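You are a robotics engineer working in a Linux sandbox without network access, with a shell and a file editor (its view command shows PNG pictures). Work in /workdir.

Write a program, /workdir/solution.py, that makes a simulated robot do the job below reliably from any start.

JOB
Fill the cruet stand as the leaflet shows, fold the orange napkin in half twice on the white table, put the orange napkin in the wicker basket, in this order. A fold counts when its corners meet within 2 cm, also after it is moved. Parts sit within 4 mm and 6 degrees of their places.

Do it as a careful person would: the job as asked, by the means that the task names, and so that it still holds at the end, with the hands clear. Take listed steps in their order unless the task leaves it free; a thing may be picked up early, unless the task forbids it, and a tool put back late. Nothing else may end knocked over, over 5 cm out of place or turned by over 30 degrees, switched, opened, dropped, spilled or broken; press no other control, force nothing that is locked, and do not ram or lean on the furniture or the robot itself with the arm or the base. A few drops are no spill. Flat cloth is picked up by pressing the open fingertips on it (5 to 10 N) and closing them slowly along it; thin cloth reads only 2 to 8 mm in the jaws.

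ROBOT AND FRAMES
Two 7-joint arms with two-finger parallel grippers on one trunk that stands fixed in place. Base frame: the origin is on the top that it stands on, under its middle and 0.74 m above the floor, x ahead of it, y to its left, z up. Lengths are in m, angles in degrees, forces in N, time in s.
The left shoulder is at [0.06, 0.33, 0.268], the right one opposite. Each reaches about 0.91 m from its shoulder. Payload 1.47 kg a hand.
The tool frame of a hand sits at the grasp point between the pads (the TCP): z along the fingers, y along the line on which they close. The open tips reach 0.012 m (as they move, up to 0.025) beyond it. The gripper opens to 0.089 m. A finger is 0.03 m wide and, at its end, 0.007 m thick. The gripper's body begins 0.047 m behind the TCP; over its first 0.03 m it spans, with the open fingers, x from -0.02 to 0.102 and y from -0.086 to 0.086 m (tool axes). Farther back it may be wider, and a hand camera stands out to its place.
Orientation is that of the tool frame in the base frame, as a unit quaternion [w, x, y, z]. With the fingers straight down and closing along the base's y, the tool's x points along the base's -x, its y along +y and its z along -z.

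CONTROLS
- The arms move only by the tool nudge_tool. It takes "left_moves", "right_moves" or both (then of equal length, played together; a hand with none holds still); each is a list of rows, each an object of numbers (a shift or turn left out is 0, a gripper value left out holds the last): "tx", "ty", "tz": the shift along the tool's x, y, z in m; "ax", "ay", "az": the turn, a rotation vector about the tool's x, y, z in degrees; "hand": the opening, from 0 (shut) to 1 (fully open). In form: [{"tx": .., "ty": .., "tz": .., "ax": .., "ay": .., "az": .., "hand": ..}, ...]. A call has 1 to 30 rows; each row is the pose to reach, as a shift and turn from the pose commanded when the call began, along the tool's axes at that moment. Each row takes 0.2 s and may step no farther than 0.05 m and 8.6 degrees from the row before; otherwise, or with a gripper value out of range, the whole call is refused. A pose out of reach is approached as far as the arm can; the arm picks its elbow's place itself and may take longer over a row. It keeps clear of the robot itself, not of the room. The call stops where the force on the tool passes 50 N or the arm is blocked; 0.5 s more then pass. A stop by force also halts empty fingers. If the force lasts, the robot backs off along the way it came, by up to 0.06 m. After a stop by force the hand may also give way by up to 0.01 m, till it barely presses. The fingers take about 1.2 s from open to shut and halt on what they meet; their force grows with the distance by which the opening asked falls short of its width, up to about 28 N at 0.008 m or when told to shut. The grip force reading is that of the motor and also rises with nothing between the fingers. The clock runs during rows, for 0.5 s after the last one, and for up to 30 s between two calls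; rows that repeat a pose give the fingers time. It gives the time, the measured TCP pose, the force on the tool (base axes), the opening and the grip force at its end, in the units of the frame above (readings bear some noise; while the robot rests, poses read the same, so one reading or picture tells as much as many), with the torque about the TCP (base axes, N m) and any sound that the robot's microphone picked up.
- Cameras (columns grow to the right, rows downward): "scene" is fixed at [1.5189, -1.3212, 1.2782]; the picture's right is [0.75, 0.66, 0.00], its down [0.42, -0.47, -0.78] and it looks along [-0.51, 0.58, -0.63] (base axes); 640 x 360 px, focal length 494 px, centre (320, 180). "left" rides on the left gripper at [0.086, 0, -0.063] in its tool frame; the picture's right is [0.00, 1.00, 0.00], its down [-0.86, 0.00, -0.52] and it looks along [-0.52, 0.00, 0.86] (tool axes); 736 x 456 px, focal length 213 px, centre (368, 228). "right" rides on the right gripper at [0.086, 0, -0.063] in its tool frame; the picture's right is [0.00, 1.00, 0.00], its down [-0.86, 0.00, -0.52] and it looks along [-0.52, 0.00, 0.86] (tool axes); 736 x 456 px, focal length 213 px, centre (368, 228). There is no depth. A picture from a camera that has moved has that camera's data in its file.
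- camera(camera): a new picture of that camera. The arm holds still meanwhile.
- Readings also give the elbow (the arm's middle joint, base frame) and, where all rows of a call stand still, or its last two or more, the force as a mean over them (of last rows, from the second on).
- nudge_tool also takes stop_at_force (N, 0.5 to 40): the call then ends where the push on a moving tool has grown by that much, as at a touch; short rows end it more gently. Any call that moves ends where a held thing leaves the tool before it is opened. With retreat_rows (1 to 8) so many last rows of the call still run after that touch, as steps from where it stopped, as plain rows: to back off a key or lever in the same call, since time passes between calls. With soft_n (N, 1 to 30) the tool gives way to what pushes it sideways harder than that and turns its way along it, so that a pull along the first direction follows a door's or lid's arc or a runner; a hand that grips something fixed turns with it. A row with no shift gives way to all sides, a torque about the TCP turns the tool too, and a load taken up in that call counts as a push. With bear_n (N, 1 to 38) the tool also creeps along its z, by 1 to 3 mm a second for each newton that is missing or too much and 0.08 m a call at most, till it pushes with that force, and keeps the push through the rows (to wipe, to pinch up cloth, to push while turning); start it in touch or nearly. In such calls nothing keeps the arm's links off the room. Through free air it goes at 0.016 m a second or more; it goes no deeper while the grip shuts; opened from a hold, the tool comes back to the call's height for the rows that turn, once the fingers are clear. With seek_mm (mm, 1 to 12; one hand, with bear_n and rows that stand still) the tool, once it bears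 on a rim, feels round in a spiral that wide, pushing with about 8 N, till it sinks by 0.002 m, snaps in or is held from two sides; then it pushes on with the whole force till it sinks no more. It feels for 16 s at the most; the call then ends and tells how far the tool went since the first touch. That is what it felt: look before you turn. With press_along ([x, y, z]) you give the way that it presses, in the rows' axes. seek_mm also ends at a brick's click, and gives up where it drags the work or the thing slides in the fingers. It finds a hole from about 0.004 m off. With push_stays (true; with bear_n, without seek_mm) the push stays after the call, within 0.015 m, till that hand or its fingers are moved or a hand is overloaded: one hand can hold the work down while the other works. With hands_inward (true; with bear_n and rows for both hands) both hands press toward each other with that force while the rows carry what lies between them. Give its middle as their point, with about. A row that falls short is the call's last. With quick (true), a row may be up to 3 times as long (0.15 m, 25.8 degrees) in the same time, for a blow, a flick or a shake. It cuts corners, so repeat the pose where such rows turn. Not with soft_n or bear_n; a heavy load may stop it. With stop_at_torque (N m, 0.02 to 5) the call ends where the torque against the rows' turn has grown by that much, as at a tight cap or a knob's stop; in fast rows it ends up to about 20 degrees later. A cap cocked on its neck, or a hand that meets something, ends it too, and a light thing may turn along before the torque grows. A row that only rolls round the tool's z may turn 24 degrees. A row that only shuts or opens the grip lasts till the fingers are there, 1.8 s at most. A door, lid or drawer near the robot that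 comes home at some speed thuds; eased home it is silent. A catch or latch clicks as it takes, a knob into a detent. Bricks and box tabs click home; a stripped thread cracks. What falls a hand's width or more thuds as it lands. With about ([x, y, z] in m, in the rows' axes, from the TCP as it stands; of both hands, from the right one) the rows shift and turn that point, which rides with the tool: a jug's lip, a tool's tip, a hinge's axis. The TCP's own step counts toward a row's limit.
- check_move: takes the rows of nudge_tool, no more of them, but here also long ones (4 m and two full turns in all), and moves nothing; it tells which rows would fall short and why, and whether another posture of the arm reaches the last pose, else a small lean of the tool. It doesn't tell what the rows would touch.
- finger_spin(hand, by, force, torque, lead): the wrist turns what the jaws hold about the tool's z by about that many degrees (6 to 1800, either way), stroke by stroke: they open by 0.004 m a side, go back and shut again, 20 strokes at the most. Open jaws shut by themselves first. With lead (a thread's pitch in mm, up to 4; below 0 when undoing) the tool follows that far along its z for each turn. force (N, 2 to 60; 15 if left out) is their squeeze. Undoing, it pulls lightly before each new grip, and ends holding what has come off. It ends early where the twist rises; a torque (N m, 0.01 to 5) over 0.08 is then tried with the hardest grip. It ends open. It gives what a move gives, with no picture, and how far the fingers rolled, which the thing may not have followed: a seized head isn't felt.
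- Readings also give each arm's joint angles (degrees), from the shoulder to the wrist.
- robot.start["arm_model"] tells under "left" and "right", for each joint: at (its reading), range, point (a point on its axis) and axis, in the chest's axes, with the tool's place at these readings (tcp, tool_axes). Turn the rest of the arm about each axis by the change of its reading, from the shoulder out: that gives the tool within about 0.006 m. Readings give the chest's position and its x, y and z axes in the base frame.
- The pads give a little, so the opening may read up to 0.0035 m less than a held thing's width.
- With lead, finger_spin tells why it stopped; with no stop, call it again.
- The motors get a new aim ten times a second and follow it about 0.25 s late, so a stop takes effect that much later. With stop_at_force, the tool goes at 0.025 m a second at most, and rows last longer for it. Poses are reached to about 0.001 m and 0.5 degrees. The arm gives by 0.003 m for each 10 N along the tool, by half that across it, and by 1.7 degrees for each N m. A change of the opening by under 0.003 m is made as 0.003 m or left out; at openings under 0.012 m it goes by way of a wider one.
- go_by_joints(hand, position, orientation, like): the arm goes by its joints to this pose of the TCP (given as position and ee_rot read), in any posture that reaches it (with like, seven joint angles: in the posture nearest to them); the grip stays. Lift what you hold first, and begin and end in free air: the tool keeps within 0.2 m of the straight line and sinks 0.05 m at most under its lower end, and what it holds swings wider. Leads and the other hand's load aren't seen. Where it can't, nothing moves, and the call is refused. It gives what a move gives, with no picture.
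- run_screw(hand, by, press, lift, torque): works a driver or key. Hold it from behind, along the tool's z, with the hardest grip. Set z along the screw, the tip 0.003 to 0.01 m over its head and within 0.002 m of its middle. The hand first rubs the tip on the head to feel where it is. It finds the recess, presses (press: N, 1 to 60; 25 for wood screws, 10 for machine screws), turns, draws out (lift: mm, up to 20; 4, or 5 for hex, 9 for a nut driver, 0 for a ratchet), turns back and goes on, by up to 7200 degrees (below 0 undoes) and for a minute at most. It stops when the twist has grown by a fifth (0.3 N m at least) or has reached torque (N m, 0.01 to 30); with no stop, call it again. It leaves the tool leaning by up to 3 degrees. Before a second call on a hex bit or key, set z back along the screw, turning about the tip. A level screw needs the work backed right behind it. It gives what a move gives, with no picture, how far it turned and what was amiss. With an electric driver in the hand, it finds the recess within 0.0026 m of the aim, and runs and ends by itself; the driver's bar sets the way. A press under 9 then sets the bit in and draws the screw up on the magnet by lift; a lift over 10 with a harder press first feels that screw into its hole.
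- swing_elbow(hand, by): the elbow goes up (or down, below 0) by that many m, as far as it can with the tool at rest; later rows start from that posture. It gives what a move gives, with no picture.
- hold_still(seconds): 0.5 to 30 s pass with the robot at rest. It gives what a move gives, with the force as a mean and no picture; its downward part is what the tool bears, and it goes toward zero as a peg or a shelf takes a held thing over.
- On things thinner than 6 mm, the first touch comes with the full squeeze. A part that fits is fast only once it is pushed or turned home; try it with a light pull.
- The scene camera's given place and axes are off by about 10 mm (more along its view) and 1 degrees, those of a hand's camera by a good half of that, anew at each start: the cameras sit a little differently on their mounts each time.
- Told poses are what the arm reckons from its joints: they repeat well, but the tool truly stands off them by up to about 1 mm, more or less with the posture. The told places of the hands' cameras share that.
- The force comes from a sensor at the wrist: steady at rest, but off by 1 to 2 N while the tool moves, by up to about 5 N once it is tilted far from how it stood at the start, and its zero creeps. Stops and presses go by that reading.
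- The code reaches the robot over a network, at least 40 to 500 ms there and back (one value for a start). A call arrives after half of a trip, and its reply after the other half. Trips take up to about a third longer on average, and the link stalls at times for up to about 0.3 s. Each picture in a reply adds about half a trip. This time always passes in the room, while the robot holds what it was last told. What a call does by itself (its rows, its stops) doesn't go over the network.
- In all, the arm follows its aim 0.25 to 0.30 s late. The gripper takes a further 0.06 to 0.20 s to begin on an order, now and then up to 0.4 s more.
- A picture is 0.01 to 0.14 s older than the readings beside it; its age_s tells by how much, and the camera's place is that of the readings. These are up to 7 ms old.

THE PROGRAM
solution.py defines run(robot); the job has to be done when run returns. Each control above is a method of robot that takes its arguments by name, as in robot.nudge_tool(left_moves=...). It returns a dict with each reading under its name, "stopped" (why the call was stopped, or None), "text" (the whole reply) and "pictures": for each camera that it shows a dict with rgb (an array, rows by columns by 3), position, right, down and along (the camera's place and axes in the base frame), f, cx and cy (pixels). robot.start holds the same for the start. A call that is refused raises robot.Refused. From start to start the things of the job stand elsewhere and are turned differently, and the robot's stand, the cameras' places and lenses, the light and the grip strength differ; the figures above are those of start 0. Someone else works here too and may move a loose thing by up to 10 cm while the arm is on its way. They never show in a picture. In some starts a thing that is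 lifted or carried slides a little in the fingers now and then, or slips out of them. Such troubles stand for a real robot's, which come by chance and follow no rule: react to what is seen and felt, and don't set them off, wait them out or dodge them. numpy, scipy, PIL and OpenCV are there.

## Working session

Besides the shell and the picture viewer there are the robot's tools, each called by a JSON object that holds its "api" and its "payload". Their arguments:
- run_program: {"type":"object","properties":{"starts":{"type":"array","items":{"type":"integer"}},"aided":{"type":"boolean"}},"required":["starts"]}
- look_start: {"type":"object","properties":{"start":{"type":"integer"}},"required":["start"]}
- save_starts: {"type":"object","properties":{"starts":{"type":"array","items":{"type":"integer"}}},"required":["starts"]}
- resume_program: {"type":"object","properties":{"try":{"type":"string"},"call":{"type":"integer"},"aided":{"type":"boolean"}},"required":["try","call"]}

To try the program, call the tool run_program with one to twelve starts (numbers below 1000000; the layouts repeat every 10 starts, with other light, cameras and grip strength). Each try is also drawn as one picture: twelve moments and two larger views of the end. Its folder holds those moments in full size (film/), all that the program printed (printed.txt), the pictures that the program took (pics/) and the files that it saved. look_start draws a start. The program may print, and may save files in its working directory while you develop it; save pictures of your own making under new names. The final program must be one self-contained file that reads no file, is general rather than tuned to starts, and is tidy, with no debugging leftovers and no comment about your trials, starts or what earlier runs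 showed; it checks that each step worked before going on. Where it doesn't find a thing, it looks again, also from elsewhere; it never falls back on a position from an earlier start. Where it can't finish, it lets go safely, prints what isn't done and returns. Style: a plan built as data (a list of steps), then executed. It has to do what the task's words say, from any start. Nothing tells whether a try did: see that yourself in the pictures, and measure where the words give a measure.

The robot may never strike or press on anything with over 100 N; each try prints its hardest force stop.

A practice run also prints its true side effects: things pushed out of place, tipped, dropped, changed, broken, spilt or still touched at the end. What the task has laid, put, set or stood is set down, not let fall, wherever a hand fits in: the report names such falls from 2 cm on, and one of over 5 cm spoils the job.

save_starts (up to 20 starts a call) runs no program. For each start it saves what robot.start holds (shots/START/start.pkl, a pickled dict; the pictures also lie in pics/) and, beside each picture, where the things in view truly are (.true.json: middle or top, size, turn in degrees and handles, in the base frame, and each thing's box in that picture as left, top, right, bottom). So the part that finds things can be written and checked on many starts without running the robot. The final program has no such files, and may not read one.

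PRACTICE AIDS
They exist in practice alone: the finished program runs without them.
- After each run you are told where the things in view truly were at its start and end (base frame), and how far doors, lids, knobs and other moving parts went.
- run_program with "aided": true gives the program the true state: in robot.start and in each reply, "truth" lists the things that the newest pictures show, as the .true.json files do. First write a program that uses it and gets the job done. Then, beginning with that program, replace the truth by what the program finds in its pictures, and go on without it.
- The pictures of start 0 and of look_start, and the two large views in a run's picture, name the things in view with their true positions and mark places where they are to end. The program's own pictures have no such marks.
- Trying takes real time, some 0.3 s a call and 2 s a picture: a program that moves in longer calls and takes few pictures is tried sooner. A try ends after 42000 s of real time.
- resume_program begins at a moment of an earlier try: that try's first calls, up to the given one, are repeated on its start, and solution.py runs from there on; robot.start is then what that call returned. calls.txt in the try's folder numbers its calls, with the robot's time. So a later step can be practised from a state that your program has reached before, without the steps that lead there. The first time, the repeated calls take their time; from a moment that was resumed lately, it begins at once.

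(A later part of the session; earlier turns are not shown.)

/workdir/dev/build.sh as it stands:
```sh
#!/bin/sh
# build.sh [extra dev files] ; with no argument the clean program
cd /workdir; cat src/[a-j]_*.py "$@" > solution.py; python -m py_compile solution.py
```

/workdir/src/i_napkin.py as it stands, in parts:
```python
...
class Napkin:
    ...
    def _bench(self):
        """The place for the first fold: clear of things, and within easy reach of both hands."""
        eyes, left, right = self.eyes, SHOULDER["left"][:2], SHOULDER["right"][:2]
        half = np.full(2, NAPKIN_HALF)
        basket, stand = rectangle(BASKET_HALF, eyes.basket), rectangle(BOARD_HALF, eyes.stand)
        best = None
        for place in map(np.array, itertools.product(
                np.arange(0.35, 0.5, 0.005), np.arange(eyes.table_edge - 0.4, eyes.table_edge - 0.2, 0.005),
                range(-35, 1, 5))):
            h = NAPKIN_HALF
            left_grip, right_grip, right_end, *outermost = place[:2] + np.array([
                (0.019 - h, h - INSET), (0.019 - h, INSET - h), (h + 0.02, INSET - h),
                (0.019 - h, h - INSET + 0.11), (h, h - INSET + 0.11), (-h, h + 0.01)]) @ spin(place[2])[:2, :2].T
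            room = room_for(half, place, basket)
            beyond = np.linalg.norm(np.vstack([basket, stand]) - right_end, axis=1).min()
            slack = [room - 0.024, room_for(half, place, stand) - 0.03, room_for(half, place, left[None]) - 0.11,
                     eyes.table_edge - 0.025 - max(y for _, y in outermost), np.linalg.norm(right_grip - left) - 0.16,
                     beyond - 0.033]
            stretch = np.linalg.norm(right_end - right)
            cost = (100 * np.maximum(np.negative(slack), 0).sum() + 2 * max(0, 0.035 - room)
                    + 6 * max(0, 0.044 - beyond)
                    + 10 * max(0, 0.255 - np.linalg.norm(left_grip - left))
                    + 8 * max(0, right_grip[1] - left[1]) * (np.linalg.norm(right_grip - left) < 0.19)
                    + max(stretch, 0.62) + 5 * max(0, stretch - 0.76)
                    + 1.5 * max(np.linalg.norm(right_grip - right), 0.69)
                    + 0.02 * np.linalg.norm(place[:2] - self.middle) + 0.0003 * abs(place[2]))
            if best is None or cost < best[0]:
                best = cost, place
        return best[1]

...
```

```bash
cd /workdir; sed -i 's/+ 8 \* max(0, right_grip\[1\] - left\[1\]) \* (np.linalg.norm(right_grip - left) < 0.19)/+ 2 * max(0, right_grip[1] - left[1])/' src/i_napkin.py; dev/build.sh dev/hooks2.py; python dev/mock30.py 3 4 1 | cut -c1-420
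```

```text
3 197 52 378 5s OK o 4.0 4.0  o 4.0  o 4.0 {'calibrate/nudge_tool J7left': -172, 'calibrate/park/glide/nudge_tool J7left': -166, 'slides': [[0.395, 0.405, -15.0], [0.44, 0.445, -0.0], [0.696, 0.391, 183.0]]}
4 196 52 369 5s OK o 4.0 4.0  o 4.0  o 4.0 {'calibrate/nudge_tool J7left': -169, 'slides': [[0.405, 0.38, -25.0], [0.44, 0.395, 0.0], [0.676, 0.423, 185.0]], 'fold_once/_clear_right_hand/rise/nudge_tool reachright': [0.44, 0.24, 0.22]}
1 197 52 376 5s OK o 4.0 4.0  o 4.0  o 4.0 {'slides': [[0.405, 0.33, -30.0], [0.44, 0.345, 0.0], [0.688, 0.352, 181.0]]}
```

{"api": "run_program", "payload": {"starts": [0,1,2,3,4,5,6,7,8,9,12,13], "aided": true}}

```text
start 0: the program ran to its end; ended at 420 s after 263 calls; force stops 0; side effects: none; picture: runs/029_start0/film.png
truly, at the start (base frame, m): cruet stand middle [0.485, -0.145, 0.082], turned 90.0 degrees; table oil bottle middle [0.676, -0.338, 0.068], turned 81.0 degrees; green sauce bottle middle [0.765, -0.353, 0.068], turned 81.0 degrees; table vinegar bottle middle [0.587, -0.323, 0.068], turned 81.0 degrees; table salt shaker middle [0.629, -0.406, 0.037], turned 81.0 degrees; table pepper shaker middle [0.767, -0.429, 0.037], turned 81.0 degrees; table paprika shaker middle [0.56, -0.394, 0.037], turned 81.0 degrees; toothpick holder middle [0.698, -0.418, 0.037], turned 81.0 degrees; orange napkin middle [0.663, 0.375, 0.0], its own corners [[0.838, 0.196, 0.001], [0.839, 0.54, 0.001], [0.497, 0.547, 0.001], [0.496, 0.203, 0.001]], 100% lying open; white table top [0.39, -0.025, 0.0], turned 90.0 degrees; wicker basket inside top [0.7, 0.006, 0.004], turned 94.0 degrees; cruet leaflet middle [0.229, -0.368, 0.133], turned 86.0 degrees
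truly, at the end (base frame, m): cruet stand middle [0.485, -0.145, 0.082], turned 90.0 degrees; table oil bottle middle [0.459, -0.217, 0.078], turned 80.0 degrees; green sauce bottle middle [0.46, -0.145, 0.078], turned 81.0 degrees; table vinegar bottle middle [0.461, -0.073, 0.078], turned 78.0 degrees; table salt shaker middle [0.526, -0.231, 0.047], turned 87.0 degrees; table pepper shaker middle [0.526, -0.173, 0.047], turned 87.0 degrees; table paprika shaker middle [0.526, -0.118, 0.047], turned 87.0 degrees; toothpick holder middle [0.528, -0.062, 0.047], turned 87.0 degrees; orange napkin middle [0.689, 0.016, 0.011], its own corners [[0.584, 0.068, 0.005], [0.592, 0.063, 0.009], [0.589, 0.071, 0.006], [0.597, 0.07, 0.006]], 25% lying open; wicker basket inside top [0.7, 0.006, 0.004], turned 94.0 degrees; wicker basket middle [0.7, 0.006, 0.019], turned 94.0 degrees; cruet leaflet middle [0.233, -0.368, 0.133], turned 86.0 degrees; brown cruet tray middle [0.671, -0.37, 0.006], turned 81.0 degrees
truly, parts that move: burger press plunger slides from 0 (shut) to 85 (open) mm: -0 at the start, -0 to -0 on the way, -0 at the end; take-away box inner wall turns from 90 (shut) to 0 (open) degrees: 0 at the start, 0 to 0 on the way, 0 at the end; salad spinner basket turns from 0 (shut) to 360 (open) degrees: -0 at the start, -0 to -0 on the way, -0 at the end; salad spinner lid turns from 0 (shut) to 105 (open) degrees: -0 at the start, -0 to -0 on the way, -0 at the end
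The stand is filled, and the napkin lies folded in the basket.
peppe rim x1 tooth rim x2 o 2.0 2.0  F1 R (-11,6) L (1,-9) | o 4.4  F2 (-12,4) (-8,-5) (-4,1) MAX 12 z 23 | o 12.8  BASKET (13,2) (5,3) (8,-5) MAX 13 z 41 |

start 1: the program ran to its end; ended at 257 s after 152 calls; force stops 0; side effects: none; picture: runs/029_start1/film.png
truly, at the start (base frame, m): cruet stand middle [0.485, -0.045, 0.082], turned 90.0 degrees; table oil bottle middle [0.684, -0.261, 0.068], turned 88.0 degrees; green sauce bottle middle [0.774, -0.265, 0.068], turned 88.0 degrees; table vinegar bottle middle [0.594, -0.257, 0.068], turned 88.0 degrees; table salt shaker middle [0.646, -0.334, 0.037], turned 88.0 degrees; table pepper shaker middle [0.785, -0.34, 0.037], turned 88.0 degrees; table paprika shaker middle [0.576, -0.331, 0.037], turned 88.0 degrees; toothpick holder middle [0.716, -0.337, 0.037], turned 88.0 degrees; orange napkin middle [0.612, 0.437, 0.0], its own corners [[0.8, 0.272, 0.001], [0.774, 0.615, 0.001], [0.433, 0.595, 0.001], [0.459, 0.252, 0.001]], 100% lying open; white table top [0.39, 0.075, 0.0], turned 90.0 degrees; wicker basket inside top [0.693, 0.087, 0.004], turned 91.0 degrees; cruet leaflet middle [0.27, -0.297, 0.133], turned 90.0 degrees
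truly, at the end (base frame, m): cruet stand middle [0.485, -0.044, 0.082], turned 90.0 degrees; table oil bottle middle [0.461, -0.115, 0.078], turned 80.0 degrees; green sauce bottle middle [0.461, -0.044, 0.078], turned 82.0 degrees; table vinegar bottle middle [0.462, 0.029, 0.078], turned 79.0 degrees; table salt shaker middle [0.527, -0.128, 0.047], turned 88.0 degrees; table pepper shaker middle [0.636, -0.067, 0.016], turned 92.0 degrees; table paprika shaker middle [0.576, -0.331, 0.037], turned 88.0 degrees; toothpick holder middle [0.716, -0.337, 0.037], turned 88.0 degrees; orange napkin middle [0.612, 0.437, 0.0], its own corners [[0.8, 0.272, 0.001], [0.774, 0.615, 0.001], [0.433, 0.595, 0.001], [0.459, 0.252, 0.001]], 100% lying open; white table top [0.39, 0.075, 0.0], turned 90.0 degrees; wicker basket inside top [0.693, 0.087, 0.004], turned 91.0 degrees; wicker basket middle [0.693, 0.087, 0.019], turned 91.0 degrees; brown cruet tray middle [0.682, -0.294, 0.006], turned 88.0 degrees; cruet leaflet middle [0.27, -0.297, 0.133], turned 90.0 degrees; burger press plunger middle [0.49, 0.82, 0.302], slid to -0.0 (shut 0.0, open 0.085)
truly, parts that move: burger press plunger slides from 0 (shut) to 85 (open) mm: -0 at the start, -0 to -0 on the way, -0 at the end
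Could not put the pepper shaker in its ring: the pepper shaker does not go into its ring
Not done: put the pepper shaker in its ring; put the paprika shaker in its ring; put the toothpick holder in its ring; fold the napkin in half; fold the napkin in half again; put the napkin in the basket
peppe rim x9

start 2: the program ran to its end; ended at 179 s after 101 calls; force stops 0; side effects: none; picture: runs/029_start2/film.png
truly, at the start (base frame, m): cruet stand middle [0.485, -0.249, 0.082], turned 91.0 degrees; table oil bottle middle [0.639, -0.441, 0.068], turned 93.0 degrees; green sauce bottle middle [0.729, -0.436, 0.068], turned 93.0 degrees; table vinegar bottle middle [0.549, -0.446, 0.068], turned 93.0 degrees; table salt shaker middle [0.608, -0.518, 0.037], turned 93.0 degrees; table pepper shaker middle [0.748, -0.51, 0.037], turned 93.0 degrees; table paprika shaker middle [0.538, -0.521, 0.037], turned 93.0 degrees; toothpick holder middle [0.678, -0.514, 0.037], turned 93.0 degrees; orange napkin middle [0.619, 0.246, 0.0], its own corners [[0.805, 0.078, 0.001], [0.784, 0.421, 0.001], [0.442, 0.407, 0.001], [0.463, 0.064, 0.001]], 100% lying open; white table top [0.39, -0.125, 0.0], turned 90.0 degrees; wicker basket inside top [0.699, -0.117, 0.004], turned 88.0 degrees; cruet leaflet middle [0.239, -0.46, 0.133], turned 93.0 degrees; wicker basket middle [0.699, -0.117, 0.019], turned 88.0 degrees
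truly, at the end (base frame, m): cruet stand middle [0.485, -0.249, 0.082], turned 91.0 degrees; table oil bottle middle [0.461, -0.322, 0.078], turned 104.0 degrees; table vinegar bottle middle [0.461, -0.178, 0.078], turned 107.0 degrees; table salt shaker middle [0.527, -0.333, 0.047], turned 113.0 degrees; table pepper shaker middle [0.748, -0.51, 0.037], turned 93.0 degrees; table paprika shaker middle [0.538, -0.521, 0.037], turned 93.0 degrees; toothpick holder middle [0.678, -0.514, 0.037], turned 93.0 degrees; orange napkin middle [0.619, 0.246, 0.0], its own corners [[0.805, 0.078, 0.001], [0.784, 0.421, 0.001], [0.442, 0.407, 0.001], [0.463, 0.064, 0.001]], 100% lying open; white table top [0.39, -0.125, 0.0], turned 90.0 degrees; wicker basket inside top [0.699, -0.117, 0.004], turned 88.0 degrees; brown cruet tray middle [0.641, -0.474, 0.006], turned 93.0 degrees; burger press plunger middle [0.49, 0.62, 0.302], slid to -0.0 (shut 0.0, open 0.085); wicker basket middle [0.699, -0.117, 0.019], turned 88.0 degrees
truly, parts that move: burger press plunger slides from 0 (shut) to 85 (open) mm: -0 at the start, -0 to -0 on the way, -0 at the end
Could not put the pepper shaker in its ring: stopped in row 4 (right hand): the arm was blocked (upper arm on something outside); the commanded pose is now the measured one
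Not done: put the pepper shaker in its ring; put the paprika shaker in its ring; put the toothpick holder in its ring; fold the napkin in half; fold the napkin in half again; put the napkin in the basket
oil b rim x1 peppe pick: stopped in row 4 (right hand): the arm was blocked (upper arm on something outside); the commanded pose is now the measured one

start 3: the program ran to its end; ended at 448 s after 270 calls; force stops 0; side effects: none; picture: runs/029_start3/film.png
truly, at the start (base frame, m): cruet stand middle [0.466, 0.052, 0.082], turned 91.0 degrees; table oil bottle middle [0.665, -0.168, 0.068], turned 87.0 degrees; green sauce bottle middle [0.755, -0.174, 0.068], turned 87.0 degrees; table vinegar bottle middle [0.575, -0.163, 0.068], turned 87.0 degrees; table salt shaker middle [0.626, -0.241, 0.037], turned 87.0 degrees; table pepper shaker middle [0.766, -0.249, 0.037], turned 87.0 degrees; table paprika shaker middle [0.556, -0.237, 0.037], turned 87.0 degrees; toothpick holder middle [0.696, -0.245, 0.037], turned 87.0 degrees; orange napkin middle [0.645, 0.561, 0.0], its own corners [[0.838, 0.402, 0.001], [0.802, 0.743, 0.001], [0.461, 0.714, 0.001], [0.497, 0.372, 0.001]], 100% lying open; white table top [0.39, 0.175, 0.0], turned 90.0 degrees; wicker basket inside top [0.71, 0.126, 0.004], turned 93.0 degrees
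truly, at the end (base frame, m): cruet stand middle [0.464, 0.051, 0.082], turned 90.0 degrees; table oil bottle middle [0.44, -0.021, 0.078], turned 72.0 degrees; green sauce bottle middle [0.439, 0.051, 0.078], turned 74.0 degrees; table vinegar bottle middle [0.439, 0.123, 0.078], turned 67.0 degrees; table salt shaker middle [0.507, -0.033, 0.047], turned 78.0 degrees; table pepper shaker middle [0.506, 0.022, 0.047], turned 81.0 degrees; table paprika shaker middle [0.505, 0.079, 0.047], turned 77.0 degrees; toothpick holder middle [0.506, 0.134, 0.047], turned 79.0 degrees; orange napkin middle [0.701, 0.146, 0.012], its own corners [[0.603, 0.232, 0.005], [0.603, 0.181, 0.011], [0.599, 0.177, 0.005], [0.611, 0.183, 0.006]], 26% lying open; white table top [0.39, 0.175, 0.0], turned 90.0 degrees; wicker basket inside top [0.71, 0.126, 0.004], turned 93.0 degrees; wicker basket middle [0.71, 0.126, 0.019], turned 93.0 degrees; cruet leaflet middle [0.258, -0.163, 0.133], turned 97.0 degrees; brown cruet tray middle [0.663, -0.201, 0.006], turned 87.0 degrees
truly, parts that move: burger press plunger slides from 0 (shut) to 85 (open) mm: -0 at the start, -0 to -0 on the way, -0 at the end; salad spinner basket turns from 0 (shut) to 360 (open) degrees: -0 at the start, -0 to -0 on the way, -0 at the end; salad spinner lid turns from 0 (shut) to 105 (open) degrees: -0 at the start, -0 to -0 on the way, -0 at the end
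The stand is filled, and the napkin lies folded in the basket.
vineg rim x2 peppe rim x1 papri rim x2 o 2.3 2.3  F1 R (-15,0) L (8,-13) | o 4.3  F2 (-14,0) (-4,-5) (-10,-6,7) MAX 14 z 22 | o 13.7  BASKET (8,-49) (-4,-55) (0,-51) MAX 55 z 42 |

start 4: the program ran to its end; ended at 470 s after 295 calls; force stops 0; side effects: none; picture: runs/029_start4/film.png
truly, at the start (base frame, m): cruet stand middle [0.485, 0.005, 0.082], turned 90.0 degrees; table oil bottle middle [0.636, -0.18, 0.068], turned 98.0 degrees; green sauce bottle middle [0.725, -0.168, 0.068], turned 98.0 degrees; table vinegar bottle middle [0.547, -0.192, 0.068], turned 98.0 degrees; table salt shaker middle [0.611, -0.259, 0.037], turned 98.0 degrees; table pepper shaker middle [0.75, -0.241, 0.037], turned 98.0 degrees; table paprika shaker middle [0.542, -0.269, 0.037], turned 98.0 degrees; toothpick holder middle [0.68, -0.25, 0.037], turned 98.0 degrees; orange napkin middle [0.647, 0.527, 0.0], its own corners [[0.813, 0.339, 0.001], [0.831, 0.683, 0.001], [0.49, 0.707, 0.001], [0.472, 0.363, 0.001]], 100% lying open; white table top [0.39, 0.125, 0.0], turned 90.0 degrees; wicker basket inside top [0.699, 0.159, 0.004], turned 95.0 degrees; cruet leaflet middle [0.252, -0.215, 0.133], turned 87.0 degrees
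truly, at the end (base frame, m): cruet stand middle [0.486, 0.004, 0.082], turned 89.0 degrees; table oil bottle middle [0.461, -0.069, 0.078], turned 82.0 degrees; green sauce bottle middle [0.462, 0.004, 0.078], turned 81.0 degrees; table vinegar bottle middle [0.463, 0.076, 0.078], turned 81.0 degrees; table salt shaker middle [0.527, -0.08, 0.047], turned 90.0 degrees; table pepper shaker middle [0.527, -0.026, 0.047], turned 90.0 degrees; table paprika shaker middle [0.528, 0.03, 0.047], turned 87.0 degrees; toothpick holder middle [0.529, 0.087, 0.047], turned 90.0 degrees; orange napkin middle [0.691, 0.163, 0.011], its own corners [[0.591, 0.234, 0.005], [0.691, 0.14, 0.009], [0.592, 0.221, 0.007], [0.597, 0.22, 0.006]], 26% lying open; white table top [0.39, 0.125, 0.0], turned 90.0 degrees; wicker basket inside top [0.699, 0.159, 0.004], turned 95.0 degrees; wicker basket middle [0.699, 0.159, 0.019], turned 95.0 degrees; cruet leaflet middle [0.252, -0.215, 0.133], turned 87.0 degrees; brown cruet tray middle [0.64, -0.213, 0.006], turned 98.0 degrees
truly, parts that move: burger press plunger slides from 0 (shut) to 85 (open) mm: -0 at the start, -0 to -0 on the way, -0 at the end; salad spinner basket turns from 0 (shut) to 360 (open) degrees: -0 at the start, -0 to -0 on the way, -0 at the end; salad spinner lid turns from 0 (shut) to 105 (open) degrees: -0 at the start, -0 to -0 on the way, -0 at the end
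The stand is filled, and the napkin lies folded in the basket.
peppe rim x1 tooth rim x2 o 2.5 2.0  F1 R (-4,6) L (6,-9) | o 2.7 BAD o 2.5 BAD o 3.2  F2 (-4,8) (3,5) (-69,107) MAX 127 z 40 | o 4.0  BASKET (6,-14) (1,-13) (100,-94) MAX 137 z 38 |

start 5: the program ran to its end; ended at 467 s after 271 calls; force stops 0; side effects: none; picture: runs/029_start5/film.png
truly, at the start (base frame, m): cruet stand middle [0.485, -0.095, 0.082], turned 90.0 degrees; table oil bottle middle [0.651, -0.292, 0.068], turned 80.0 degrees; green sauce bottle middle [0.739, -0.307, 0.068], turned 80.0 degrees; table vinegar bottle middle [0.562, -0.276, 0.068], turned 80.0 degrees; table salt shaker middle [0.603, -0.36, 0.037], turned 80.0 degrees; table pepper shaker middle [0.741, -0.384, 0.037], turned 80.0 degrees; table paprika shaker middle [0.534, -0.348, 0.037], turned 80.0 degrees; toothpick holder middle [0.672, -0.372, 0.037], turned 80.0 degrees; orange napkin middle [0.665, 0.389, 0.0], its own corners [[0.834, 0.204, 0.001], [0.846, 0.547, 0.001], [0.505, 0.567, 0.001], [0.492, 0.223, 0.001]], 100% lying open; white table top [0.39, 0.025, 0.0], turned 90.0 degrees; wicker basket inside top [0.706, -0.007, 0.004], turned 98.0 degrees; cruet leaflet middle [0.249, -0.325, 0.133], turned 100.0 degrees
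truly, at the end (base frame, m): cruet stand middle [0.486, -0.095, 0.082], turned 90.0 degrees; table oil bottle middle [0.461, -0.167, 0.078], turned 81.0 degrees; green sauce bottle middle [0.461, -0.095, 0.078], turned 80.0 degrees; table vinegar bottle middle [0.461, -0.023, 0.078], turned 74.0 degrees; table salt shaker middle [0.528, -0.179, 0.047], turned 83.0 degrees; table pepper shaker middle [0.527, -0.122, 0.047], turned 84.0 degrees; table paprika shaker middle [0.527, -0.067, 0.047], turned 81.0 degrees; toothpick holder middle [0.528, -0.011, 0.047], turned 83.0 degrees; orange napkin middle [0.696, 0.008, 0.01], its own corners [[0.588, 0.068, 0.005], [0.596, 0.05, 0.009], [0.593, 0.049, 0.006], [0.601, 0.054, 0.006]], 26% lying open; white table top [0.39, 0.025, 0.0], turned 90.0 degrees; wicker basket inside top [0.706, -0.007, 0.004], turned 98.0 degrees; wicker basket middle [0.706, -0.007, 0.019], turned 98.0 degrees; cruet leaflet middle [0.249, -0.325, 0.133], turned 100.0 degrees; brown cruet tray middle [0.645, -0.325, 0.006], turned 80.0 degrees
truly, parts that move: burger press plunger slides from 0 (shut) to 85 (open) mm: -0 at the start, -0 to -0 on the way, -0 at the end; salad spinner lid turns from 0 (shut) to 105 (open) degrees: -0 at the start, -0 to -0 on the way, -0 at the end; salad spinner basket turns from 0 (shut) to 360 (open) degrees: -0 at the start, -0 to -0 on the way, -0 at the end; salad spinner crank turns from 0 (shut) to 360 (open) degrees: -0 at the start, -0 to -0 on the way, -0 at the end
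The stand is filled, and the napkin lies folded in the basket.
oil b pick: stopped in row 5 (right hand): the held thing left the tool; the commanded pose is now the measured one tooth rim x2 o 1.9 2.4  F1 R (-12,3) L (4,-9) | o 4.0  F2 (-12,3) (-3,-2) (-6,-3) MAX 12 z 23 | o 13.7  BASKET (13,-14) (5,-19) (8,-18) MAX 20 z 32 |

start 6: the program ran to its end; ended at 518 s after 274 calls; force stops 0; side effects: none; picture: runs/029_start6/film.png
truly, at the start (base frame, m): cruet stand middle [0.485, -0.145, 0.082], turned 90.0 degrees; table oil bottle middle [0.662, -0.338, 0.068], turned 80.0 degrees; green sauce bottle middle [0.75, -0.353, 0.068], turned 80.0 degrees; table vinegar bottle middle [0.573, -0.323, 0.068], turned 80.0 degrees; table salt shaker middle [0.615, -0.406, 0.037], turned 80.0 degrees; table pepper shaker middle [0.753, -0.429, 0.037], turned 80.0 degrees; table paprika shaker middle [0.546, -0.395, 0.037], turned 80.0 degrees; toothpick holder middle [0.684, -0.418, 0.037], turned 80.0 degrees; orange napkin middle [0.582, 0.348, 0.0], its own corners [[0.793, 0.213, 0.001], [0.716, 0.548, 0.001], [0.381, 0.478, 0.001], [0.458, 0.143, 0.001]], 100% lying open; white table top [0.39, -0.025, 0.0], turned 90.0 degrees; wicker basket inside top [0.693, -0.042, 0.004], turned 92.0 degrees; cruet leaflet middle [0.254, -0.394, 0.133], turned 90.0 degrees
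truly, at the end (base frame, m): cruet stand middle [0.483, -0.145, 0.082], turned 90.0 degrees; table oil bottle middle [0.459, -0.218, 0.078], turned 80.0 degrees; green sauce bottle middle [0.46, -0.145, 0.078], turned 81.0 degrees; table vinegar bottle middle [0.46, -0.073, 0.078], turned 80.0 degrees; table salt shaker middle [0.525, -0.229, 0.047], turned 87.0 degrees; table pepper shaker middle [0.525, -0.173, 0.047], turned 88.0 degrees; table paprika shaker middle [0.526, -0.118, 0.047], turned 87.0 degrees; toothpick holder middle [0.526, -0.063, 0.047], turned 85.0 degrees; orange napkin middle [0.687, -0.035, 0.011], its own corners [[0.593, 0.028, 0.005], [0.597, 0.028, 0.008], [0.591, 0.025, 0.006], [0.607, 0.031, 0.006]], 23% lying open; white table top [0.39, -0.025, 0.0], turned 90.0 degrees; wicker basket inside top [0.693, -0.042, 0.004], turned 92.0 degrees; wicker basket middle [0.693, -0.042, 0.019], turned 92.0 degrees; cruet leaflet middle [0.256, -0.394, 0.133], turned 90.0 degrees; brown cruet tray middle [0.656, -0.371, 0.006], turned 80.0 degrees
truly, parts that move: burger press plunger slides from 0 (shut) to 85 (open) mm: -0 at the start, -0 to -0 on the way, -0 at the end; salad spinner basket turns from 0 (shut) to 360 (open) degrees: -0 at the start, -0 to -0 on the way, -0 at the end; salad spinner lid turns from 0 (shut) to 105 (open) degrees: -0 at the start, -0 to -0 on the way, -0 at the end; salad spinner crank turns from 0 (shut) to 360 (open) degrees: -0 at the start, -0 to -0 on the way, -0 at the end
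The stand is filled, and the napkin lies folded in the basket.
oil b rim x1 peppe rim x2 papri rim x1 o 2.4 2.4  F1 R (-15,0) L (10,-17) | o 5.3  F2 (-15,0) (3,1) (-7,-2) MAX 18 z 20 | o 4.8  BASKET (14,3) (-2,-3) (4,0) MAX 17 z 40 |

start 7: the program ran to its end; ended at 169 s after 107 calls; force stops 0; side effects: none; picture: runs/029_start7/film.png
truly, at the start (base frame, m): cruet stand middle [0.485, -0.145, 0.082], turned 90.0 degrees; table oil bottle middle [0.654, -0.334, 0.068], turned 94.0 degrees; green sauce bottle middle [0.744, -0.328, 0.068], turned 94.0 degrees; table vinegar bottle middle [0.565, -0.341, 0.068], turned 94.0 degrees; table salt shaker middle [0.625, -0.412, 0.037], turned 94.0 degrees; table pepper shaker middle [0.764, -0.402, 0.037], turned 94.0 degrees; table paprika shaker middle [0.555, -0.416, 0.037], turned 94.0 degrees; toothpick holder middle [0.694, -0.407, 0.037], turned 94.0 degrees; orange napkin middle [0.653, 0.349, 0.0], its own corners [[0.836, 0.179, 0.001], [0.821, 0.522, 0.001], [0.479, 0.513, 0.001], [0.494, 0.17, 0.001]], 100% lying open; white table top [0.39, -0.025, 0.0], turned 90.0 degrees; wicker basket inside top [0.694, -0.009, 0.004], turned 88.0 degrees
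truly, at the end (base frame, m): cruet stand middle [0.485, -0.145, 0.082], turned 90.0 degrees; table oil bottle middle [0.461, -0.218, 0.078], turned 94.0 degrees; green sauce bottle middle [0.46, -0.146, 0.078], turned 99.0 degrees; table vinegar bottle middle [0.565, -0.341, 0.068], turned 94.0 degrees; table salt shaker middle [0.625, -0.412, 0.037], turned 94.0 degrees; table pepper shaker middle [0.764, -0.402, 0.037], turned 94.0 degrees; table paprika shaker middle [0.555, -0.416, 0.037], turned 94.0 degrees; toothpick holder middle [0.694, -0.407, 0.037], turned 94.0 degrees; orange napkin middle [0.653, 0.349, 0.0], its own corners [[0.836, 0.179, 0.001], [0.821, 0.522, 0.001], [0.479, 0.513, 0.001], [0.494, 0.17, 0.001]], 100% lying open; white table top [0.39, -0.025, 0.0], turned 90.0 degrees; wicker basket inside top [0.694, -0.009, 0.004], turned 88.0 degrees; wicker basket middle [0.694, -0.009, 0.019], turned 88.0 degrees; cruet leaflet middle [0.227, -0.361, 0.133], turned 92.0 degrees; brown cruet tray middle [0.657, -0.367, 0.006], turned 94.0 degrees; burger press plunger middle [0.49, 0.72, 0.302], slid to -0.0 (shut 0.0, open 0.085)
truly, parts that move: burger press plunger slides from 0 (shut) to 85 (open) mm: -0 at the start, -0 to -0 on the way, -0 at the end
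Could not put the green sauce bottle in its ring: the green sauce bottle does not go into its ring
Not done: put the green sauce bottle in its ring; put the vinegar bottle in its ring; put the salt shaker in its ring; put the pepper shaker in its ring; put the paprika shaker in its ring; put the toothpick holder in its ring; fold the napkin in half; fold the napkin in half again; put the napkin in the basket
green carry: stopped in row 1 (right hand): the held thing left the tool; the commanded pose is now the measured one green rim x9

start 8: the program ran to its end; ended at 562 s after 297 calls; force stops 0; side effects: none; picture: runs/029_start8/film.png
truly, at the start (base frame, m): cruet stand middle [0.472, -0.242, 0.082], turned 89.0 degrees; table oil bottle middle [0.676, -0.435, 0.068], turned 96.0 degrees; green sauce bottle middle [0.765, -0.425, 0.068], turned 96.0 degrees; table vinegar bottle middle [0.586, -0.445, 0.068], turned 96.0 degrees; table salt shaker middle [0.649, -0.514, 0.037], turned 96.0 degrees; table pepper shaker middle [0.788, -0.498, 0.037], turned 96.0 degrees; table paprika shaker middle [0.58, -0.521, 0.037], turned 96.0 degrees; toothpick holder middle [0.719, -0.506, 0.037], turned 96.0 degrees; orange napkin middle [0.638, 0.286, 0.0], its own corners [[0.808, 0.102, 0.001], [0.818, 0.445, 0.001], [0.477, 0.463, 0.001], [0.466, 0.119, 0.001]], 100% lying open; white table top [0.39, -0.125, 0.0], turned 90.0 degrees; wicker basket inside top [0.697, -0.11, 0.004], turned 100.0 degrees; cruet leaflet middle [0.269, -0.472, 0.133], turned 95.0 degrees; wicker basket middle [0.697, -0.11, 0.019], turned 100.0 degrees
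truly, at the end (base frame, m): cruet stand middle [0.468, -0.244, 0.082], turned 88.0 degrees; table oil bottle middle [0.441, -0.315, 0.078], turned 103.0 degrees; green sauce bottle middle [0.443, -0.243, 0.078], turned 102.0 degrees; table vinegar bottle middle [0.447, -0.171, 0.078], turned 107.0 degrees; table salt shaker middle [0.508, -0.33, 0.047], turned 112.0 degrees; table pepper shaker middle [0.508, -0.273, 0.047], turned 110.0 degrees; table paprika shaker middle [0.51, -0.218, 0.047], turned 115.0 degrees; toothpick holder middle [0.513, -0.163, 0.047], turned 109.0 degrees; orange napkin middle [0.693, -0.102, 0.01], its own corners [[0.588, -0.053, 0.005], [0.595, -0.051, 0.009], [0.588, -0.056, 0.005], [0.601, -0.05, 0.006]], 25% lying open; wicker basket inside top [0.697, -0.11, 0.004], turned 100.0 degrees; wicker basket middle [0.697, -0.11, 0.019], turned 100.0 degrees; cruet leaflet middle [0.271, -0.471, 0.133], turned 94.0 degrees; brown cruet tray middle [0.679, -0.468, 0.006], turned 96.0 degrees
truly, parts that move: burger press plunger slides from 0 (shut) to 85 (open) mm: -0 at the start, -0 to -0 on the way, -0 at the end; salad spinner lid turns from 0 (shut) to 105 (open) degrees: -0 at the start, -0 to -0 on the way, -0 at the end; salad spinner basket turns from 0 (shut) to 360 (open) degrees: -0 at the start, -0 to -0 on the way, -0 at the end
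The stand is filled, and the napkin lies folded in the basket.
peppe pick: None peppe pick: None peppe pick: None peppe pick: None peppe rim x2 papri rim x4 o 1.9 2.4  F1 R (-14,1) L (9,-15) | o 5.1  F2 (-13,1) (1,-1) (-7,-1) MAX 14 z 23 | o 13.5  BASKET (13,3) (0,-3) (7,2) MAX 14 z 37 |

start 9: the program ran to its end; ended at 238 s after 167 calls; force stops 0; side effects: none; picture: runs/029_start9/film.png
truly, at the start (base frame, m): cruet stand middle [0.464, -0.236, 0.082], turned 92.0 degrees; table oil bottle middle [0.669, -0.44, 0.068], turned 94.0 degrees; green sauce bottle middle [0.759, -0.433, 0.068], turned 94.0 degrees; table vinegar bottle middle [0.579, -0.446, 0.068], turned 94.0 degrees; table salt shaker middle [0.639, -0.517, 0.037], turned 94.0 degrees; table pepper shaker middle [0.779, -0.507, 0.037], turned 94.0 degrees; table paprika shaker middle [0.57, -0.522, 0.037], turned 94.0 degrees; toothpick holder middle [0.709, -0.512, 0.037], turned 94.0 degrees; orange napkin middle [0.611, 0.243, 0.0], its own corners [[0.772, 0.051, 0.001], [0.798, 0.394, 0.001], [0.458, 0.427, 0.001], [0.432, 0.084, 0.001]], 100% lying open; white table top [0.39, -0.125, 0.0], turned 90.0 degrees; wicker basket inside top [0.706, -0.089, 0.004], turned 88.0 degrees; cruet leaflet middle [0.261, -0.465, 0.133], turned 93.0 degrees
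truly, at the end (base frame, m): cruet stand middle [0.464, -0.236, 0.082], turned 92.0 degrees; table oil bottle middle [0.443, -0.308, 0.078], turned 100.0 degrees; green sauce bottle middle [0.44, -0.236, 0.078], turned 104.0 degrees; table vinegar bottle middle [0.438, -0.164, 0.078], turned 105.0 degrees; table salt shaker middle [0.508, -0.318, 0.047], turned 114.0 degrees; table pepper shaker middle [0.605, -0.244, 0.016], turned 101.0 degrees; table paprika shaker middle [0.57, -0.522, 0.037], turned 94.0 degrees; toothpick holder middle [0.709, -0.512, 0.037], turned 94.0 degrees; orange napkin middle [0.611, 0.243, 0.0], its own corners [[0.772, 0.051, 0.001], [0.798, 0.394, 0.001], [0.458, 0.427, 0.001], [0.432, 0.084, 0.001]], 100% lying open; white table top [0.39, -0.125, 0.0], turned 90.0 degrees; wicker basket inside top [0.706, -0.089, 0.004], turned 88.0 degrees; burger press plunger middle [0.49, 0.62, 0.302], slid to -0.0 (shut 0.0, open 0.085); cruet leaflet middle [0.263, -0.464, 0.133], turned 93.0 degrees; wicker basket middle [0.706, -0.089, 0.019], turned 88.0 degrees; brown cruet tray middle [0.671, -0.473, 0.006], turned 94.0 degrees
truly, parts that move: burger press plunger slides from 0 (shut) to 85 (open) mm: -0 at the start, -0 to -0 on the way, -0 at the end
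Could not put the pepper shaker in its ring: the pepper shaker does not go into its ring
Not done: put the pepper shaker in its ring; put the paprika shaker in its ring; put the toothpick holder in its ring; fold the napkin in half; fold the napkin in half again; put the napkin in the basket
oil b pick: stopped in row 5 (right hand): the held thing left the tool; the commanded pose is now the measured one vineg rim x1 peppe rim x9

start 12: the program ran to its end; ended at 495 s after 274 calls; force stops 0; side effects: none; picture: runs/029_start12/film.png
truly, at the start (base frame, m): cruet stand middle [0.485, -0.249, 0.082], turned 91.0 degrees; table oil bottle middle [0.639, -0.441, 0.068], turned 93.0 degrees; green sauce bottle middle [0.729, -0.436, 0.068], turned 93.0 degrees; table vinegar bottle middle [0.549, -0.446, 0.068], turned 93.0 degrees; table salt shaker middle [0.608, -0.518, 0.037], turned 93.0 degrees; table pepper shaker middle [0.748, -0.51, 0.037], turned 93.0 degrees; table paprika shaker middle [0.538, -0.521, 0.037], turned 93.0 degrees; toothpick holder middle [0.678, -0.514, 0.037], turned 93.0 degrees; orange napkin middle [0.619, 0.246, 0.0], its own corners [[0.805, 0.078, 0.001], [0.784, 0.421, 0.001], [0.442, 0.407, 0.001], [0.463, 0.064, 0.001]], 100% lying open; white table top [0.39, -0.125, 0.0], turned 90.0 degrees; wicker basket inside top [0.699, -0.117, 0.004], turned 88.0 degrees; cruet leaflet middle [0.239, -0.46, 0.133], turned 93.0 degrees
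truly, at the end (base frame, m): cruet stand middle [0.484, -0.251, 0.082], turned 90.0 degrees; table oil bottle middle [0.46, -0.322, 0.078], turned 103.0 degrees; green sauce bottle middle [0.46, -0.25, 0.078], turned 102.0 degrees; table vinegar bottle middle [0.46, -0.179, 0.078], turned 107.0 degrees; table salt shaker middle [0.526, -0.334, 0.047], turned 112.0 degrees; table pepper shaker middle [0.526, -0.278, 0.047], turned 109.0 degrees; table paprika shaker middle [0.526, -0.223, 0.047], turned 115.0 degrees; toothpick holder middle [0.526, -0.168, 0.047], turned 110.0 degrees; orange napkin middle [0.697, -0.106, 0.011], its own corners [[0.603, -0.04, 0.005], [0.609, -0.039, 0.009], [0.606, -0.041, 0.006], [0.618, -0.039, 0.006]], 24% lying open; white table top [0.39, -0.125, 0.0], turned 90.0 degrees; wicker basket inside top [0.699, -0.117, 0.004], turned 88.0 degrees; wicker basket middle [0.699, -0.117, 0.019], turned 88.0 degrees; brown cruet tray middle [0.641, -0.474, 0.006], turned 93.0 degrees; cruet leaflet middle [0.241, -0.46, 0.133], turned 92.0 degrees
truly, parts that move: burger press plunger slides from 0 (shut) to 85 (open) mm: -0 at the start, -0 to -0 on the way, -0 at the end; salad spinner basket turns from 0 (shut) to 360 (open) degrees: -0 at the start, -0 to -0 on the way, -0 at the end; salad spinner lid turns from 0 (shut) to 105 (open) degrees: -0 at the start, -0 to -0 on the way, -0 at the end
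The stand is filled, and the napkin lies folded in the basket.
papri rim x3 tooth rim x2 o 2.0 2.0  F1 R (-14,1) L (6,-16) | o 5.3  F2 (-15,1) (-5,-2) (-7,-3) MAX 15 z 25 | o 14.0  BASKET (15,1) (3,-1) (6,1) MAX 15 z 40 |

start 13: the program ran to its end; ended at 84 s after 39 calls; force stops 0; side effects: none; picture: runs/029_start13/film.png
truly, at the start (base frame, m): cruet stand middle [0.466, 0.052, 0.082], turned 91.0 degrees; table oil bottle middle [0.665, -0.168, 0.068], turned 87.0 degrees; green sauce bottle middle [0.755, -0.174, 0.068], turned 87.0 degrees; table vinegar bottle middle [0.575, -0.163, 0.068], turned 87.0 degrees; table salt shaker middle [0.626, -0.241, 0.037], turned 87.0 degrees; table pepper shaker middle [0.766, -0.249, 0.037], turned 87.0 degrees; table paprika shaker middle [0.556, -0.237, 0.037], turned 87.0 degrees; toothpick holder middle [0.696, -0.245, 0.037], turned 87.0 degrees; orange napkin middle [0.645, 0.561, 0.0], its own corners [[0.838, 0.402, 0.001], [0.802, 0.743, 0.001], [0.461, 0.714, 0.001], [0.497, 0.372, 0.001]], 100% lying open; white table top [0.39, 0.175, 0.0], turned 90.0 degrees; wicker basket inside top [0.71, 0.126, 0.004], turned 93.0 degrees; cruet leaflet middle [0.258, -0.163, 0.133], turned 97.0 degrees
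truly, at the end (base frame, m): cruet stand middle [0.466, 0.052, 0.082], turned 91.0 degrees; table oil bottle middle [0.665, -0.168, 0.068], turned 87.0 degrees; green sauce bottle middle [0.755, -0.174, 0.068], turned 87.0 degrees; table vinegar bottle middle [0.575, -0.163, 0.068], turned 87.0 degrees; table salt shaker middle [0.626, -0.241, 0.037], turned 87.0 degrees; table pepper shaker middle [0.766, -0.249, 0.037], turned 87.0 degrees; table paprika shaker middle [0.556, -0.237, 0.037], turned 87.0 degrees; toothpick holder middle [0.696, -0.245, 0.037], turned 87.0 degrees; orange napkin middle [0.645, 0.561, 0.0], its own corners [[0.838, 0.402, 0.001], [0.802, 0.743, 0.001], [0.461, 0.714, 0.001], [0.497, 0.372, 0.001]], 100% lying open; white table top [0.39, 0.175, 0.0], turned 90.0 degrees; wicker basket inside top [0.71, 0.126, 0.004], turned 93.0 degrees; wicker basket middle [0.71, 0.126, 0.019], turned 93.0 degrees; cruet leaflet middle [0.258, -0.163, 0.133], turned 97.0 degrees; brown cruet tray middle [0.663, -0.201, 0.006], turned 87.0 degrees
Could not find the cruet stand: the left camera does not show the stand's rings clearly
Not done: find the cruet stand; find the cruets; put the oil bottle in its ring; put the green sauce bottle in its ring; put the vinegar bottle in its ring; put the salt shaker in its ring; put the pepper shaker in its ring; put the paprika shaker in its ring; put the toothpick holder in its ring; fold the napkin in half; fold the napkin in half again; put the napkin in the basket
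```

```bash
cd /workdir
for s in 0 1 3 5 8 9; do echo "== $s"; grep "^## \(pick\|stand\|mounts\)" runs/029_start$s/log.txt | sed 's/## //; s/ bottle//; s/ shaker//; s/ holder//; s/pick //; s/stand/st/' | cut -c1-150 | tr '\n' ';'; echo; done
grep "pepper/_seat" runs/029_start1/log.txt | sed 's/put_in_stand:pepper.//; s/ J\[.*\]//' | cut -c1-190 | head -22
```

```text
== 0
mounts {'scene': [0.0, 0.0, 0.0, 0.0, 0.0, 0.0], 'left': [-0.5, -2.5, 3.0, -0.8, 7.0, 13.2], 'right': [-2.1, -0.3, 9.6, -5.6, -11.0, 1.9]} [ 0.4849036;oil (0,-1) 0.004000095692573593;st (0,-2) -0.7 held (1,5) 1;green sauce (1,-1) 0.004000279763677398;st (-1,-2) -0.8 held (1,2) 1;vinegar (0,-1) 0.004000743839572272;st (-1,-2) -0.8 held (2,2) 1;salt (0,-1) 0.004002626171464545;st (0,-1) -0.6 held (-4,-1) 0;pepper (0,-1) 0.004000227612714881;st (-2,-1) -0.2 held (2,2) 0;paprika (0,-1) 0.004000635865777742;st (-1,-1) -0.3 held (0,2) 0;toothpick (-1,-1) 0.004001082335671738;st (-1,-1) -0.9 held (0,3) 0;
== 1
mounts {'scene': [0.0, 0.0, 0.0, 0.0, 0.0, 0.0], 'left': [2.9, 1.2, 11.5, -9.8, -8.2, 10.8], 'right': [1.5, 1.9, -2.9, -3.1, -5.8, 7.7]} [ 0.48130606 ;oil (1,-1) 0.004005573266334905;st (1,0) -0.6 held (-1,2) 1;green sauce (0,-1) 0.004002136864481694;st (0,0) -0.7 held (0,0) 0;vinegar (0,0) 0.004000108491186605;st (0,0) -0.6 held (1,1) 0;salt (0,0) 0.003999997753708201;st (1,1) -0.8 held (-3,0) 0;pepper (1,-1) 0.004000069791379717;st (-8,-2) -1.2 held (0,2) 0;
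== 3
mounts {'scene': [0.0, 0.0, 0.0, 0.0, 0.0, 0.0], 'left': [-0.1, -5.5, -1.5, -6.6, -0.8, -2.3], 'right': [-3.7, 2.4, 2.7, -7.2, -3.6, 5.4]} [0.46523111;oil (0,-1) 0.003999849746623486;st (0,0) -0.7 held (0,-1) 0;green sauce (1,-1) 0.003999701142265182;st (0,0) -0.6 held (0,0) 0;vinegar (0,-1) 0.004000963169076067;st (0,0) -0.7 held (2,1) 1;salt (0,0) 0.00400109172566516;st (0,1) -0.7 held (1,0) 0;pepper (0,0) 0.004002012029641477;st (-2,-1) -0.6 held (2,3) 0;paprika (0,0) 0.004000549942575066;st (-3,-2) -0.0 held (-1,2) 1;toothpick (-2,0) 0.004000491014483473;st (-3,-2) 0.2 held (5,2) 0;
== 5
mounts {'scene': [0.0, 0.0, 0.0, 0.0, 0.0, 0.0], 'left': [2.3, 2.5, 11.1, 5.3, 14.7, 1.1], 'right': [3.5, 2.3, -4.2, 5.5, -0.5, 6.5]} [ 0.48554505 -0.;oil (-1,-1) 0.004000410575884079;st (0,-1) -0.2 held (1,1) 0;green sauce (0,0) 0.004009154864299175;st (0,-1) -0.3 held (0,0) 0;vinegar (0,-1) 0.0040016936334506675;st (-1,-1) -0.3 held (0,-1) 0;salt (0,-1) 0.004000002569426853;st (0,-1) -0.0 held (-1,0) 0;pepper (0,-1) 0.004003907605575073;st (0,-1) -0.1 held (0,0) 0;paprika (2,0) 0.003999955239437932;st (0,-1) 0.0 held (-1,1) 0;toothpick (-1,0) 0.004000007647783769;st (0,-1) 0.1 held (1,0) 0;
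== 8
mounts {'scene': [0.0, 0.0, 0.0, 0.0, 0.0, 0.0], 'left': [4.1, -6.6, -2.5, -2.3, 6.9, -5.2], 'right': [-5.7, 3.9, -11.3, -9.5, 1.9, 2.7]} [ 0.47069648;oil (-1,-1) 0.003999866642500749;st (-1,0) -0.2 held (0,0) 0;green sauce (0,-1) 0.004001253230425551;st (-1,0) -0.3 held (0,0) 0;vinegar (-1,-1) 0.004005545992087725;st (-1,-1) -0.3 held (1,0) 0;salt (0,0) 0.004000369148137101;st (-1,0) -0.0 held (-1,-1) 0;pepper (1,-1) 0.004000065723712409;st (-3,-1) -0.4 held (1,3) 0;paprika (1,0) 0.004000983796701908;st (-3,-1) -0.2 held (3,2) 0;toothpick (-2,-1) 0.003999395702312889;st (-3,-1) -0.1 held (4,1) 0;
== 9
mounts {'scene': [0.0, 0.0, 0.0, 0.0, 0.0, 0.0], 'left': [8.9, -5.0, 0.2, -0.6, -5.1, 9.2], 'right': [3.8, -1.9, 0.7, -7.3, 3.3, -12.0]} [ 0.4615612  ;oil (0,-1) 0.004001555547441282;st (0,0) -0.1 held (-4,-1) 0;green sauce (0,-1) 0.004000955316641674;st (0,0) -0.2 held (-1,0) 0;vinegar (0,0) 0.00399962928722779;st (1,0) -0.2 held (0,0) 0;salt (1,0) 0.004000003110708878;st (0,0) 0.1 held (-1,0) 0;pepper (1,0) 0.004000270913858153;st (-6,-2) -1.1 held (-1,1) 0;
109 199.8 _seat   R3 [0.5167, -0.0752, 0.1022] F[0.2, 0.2, -0.7] M[-0.04, 0.04, 0.0] o0.0318 g27.9  
110 201.0 _seat   R1 [0.5175, -0.0764, 0.0964] F[-0.1, 0.2, -0.9] M[-0.05, -0.01, 0.0] o0.0318 g27.9  
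111 202.4 _seat  {'stop_at_force': 3} R4 [0.5176, -0.0758, 0.0908] F[0.1, 0.4, -0.3] M[-0.02, 0.0, 0.0] o0.0318 g27.8 stopped in row 2 (right hand): the force on the tool changed by as much 
112 204.1 _seat  {'bear_n': 3, 'push_stays': True} R4 [0.5178, -0.0758, 0.0908] F[-1.1, -0.5, 3.6] M[-0.11, 0.09, -0.01] o0.0318 g28.1  
113 205.1 _seat   R1 [0.5171, -0.0761, 0.0939] F[-0.2, 0.4, -0.9] M[-0.08, -0.02, -0.01] o0.0318 g27.6  
114 206.2 _seat   R1 [0.519, -0.0746, 0.0969] F[0.0, 0.2, -1.0] M[-0.03, 0.01, 0.0] o0.0318 g28.1  
115 207.7 _seat  {'stop_at_force': 3} R4 [0.5187, -0.0754, 0.0908] F[-0.3, 0.4, 0.1] M[-0.05, 0.04, 0.0] o0.0318 g27.9 stopped in row 2 (right hand): the force on the tool changed by as much
116 209.3 _seat  {'bear_n': 3, 'push_stays': True} R4 [0.5191, -0.0752, 0.0908] F[-1.1, -0.5, 3.4] M[-0.04, 0.12, 0.02] o0.0318 g27.8  
117 210.4 _seat   R1 [0.5189, -0.0752, 0.0933] F[0.2, 0.1, -1.0] M[-0.02, 0.05, 0.0] o0.0318 g27.9  
118 211.4 _seat   R1 [0.52, -0.0756, 0.0983] F[0.1, 0.0, -1.1] M[-0.02, 0.02, 0.0] o0.0318 g27.8  
119 212.9 _seat  {'stop_at_force': 3} R4 [0.5198, -0.0747, 0.0908] F[-0.1, 0.2, 0.1] M[-0.06, -0.02, 0.0] o0.0318 g28.0 stopped in row 2 (right hand): the force on the tool changed by as muc
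120 214.6 _seat  {'bear_n': 3, 'push_stays': True} R4 [0.5199, -0.075, 0.0908] F[0.6, 1.4, 1.9] M[-0.07, -0.04, 0.0] o0.0318 g27.7  
121 215.8 _seat   R1 [0.5196, -0.0755, 0.0941] F[0.0, 0.0, -1.0] M[-0.02, 0.0, 0.0] o0.0318 g27.9  
122 216.8 _seat   R1 [0.52, -0.0737, 0.0978] F[0.0, 0.3, -1.1] M[-0.05, 0.0, -0.01] o0.0318 g27.9  
123 218.3 _seat  {'stop_at_force': 3} R4 [0.5194, -0.074, 0.0907] F[-0.4, 0.7, 0.5] M[-0.08, 0.04, -0.01] o0.0318 g28.0 stopped in row 2 (right hand): the force on the tool changed by as muc
124 219.9 _seat  {'bear_n': 3, 'push_stays': True} R4 [0.5199, -0.074, 0.0907] F[-1.2, 0.1, 3.9] M[-0.15, 0.09, -0.02] o0.0318 g28.1  
125 220.9 _seat   R1 [0.5199, -0.0742, 0.0943] F[0.2, 0.2, -0.7] M[-0.04, 0.04, 0.0] o0.0318 g27.6  
126 222.1 _seat   R1 [0.5194, -0.0731, 0.0968] F[0.4, -0.2, -1.3] M[0.03, 0.05, 0.0] o0.0318 g28.3  
127 223.5 _seat  {'stop_at_force': 3} R4 [0.5195, -0.073, 0.0906] F[-0.1, 0.0, 0.1] M[-0.04, 0.06, 0.01] o0.0318 g27.6 stopped in row 2 (right hand): the force on the tool changed by as much
128 225.1 _seat  {'bear_n': 3, 'push_stays': True} R4 [0.5199, -0.0729, 0.0906] F[-1.4, -0.9, 3.7] M[-0.03, 0.14, 0.03] o0.0318 g27.7  
129 226.2 _seat   R1 [0.5201, -0.0728, 0.0939] F[0.4, 0.3, -0.8] M[-0.06, 0.08, 0.0] o0.0318 g28.1  
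130 227.2 _seat   R1 [0.5191, -0.0707, 0.0969] F[0.0, 0.0, -0.9] M[-0.02, 0.01, 0.0] o0.0318 g28.0  
```

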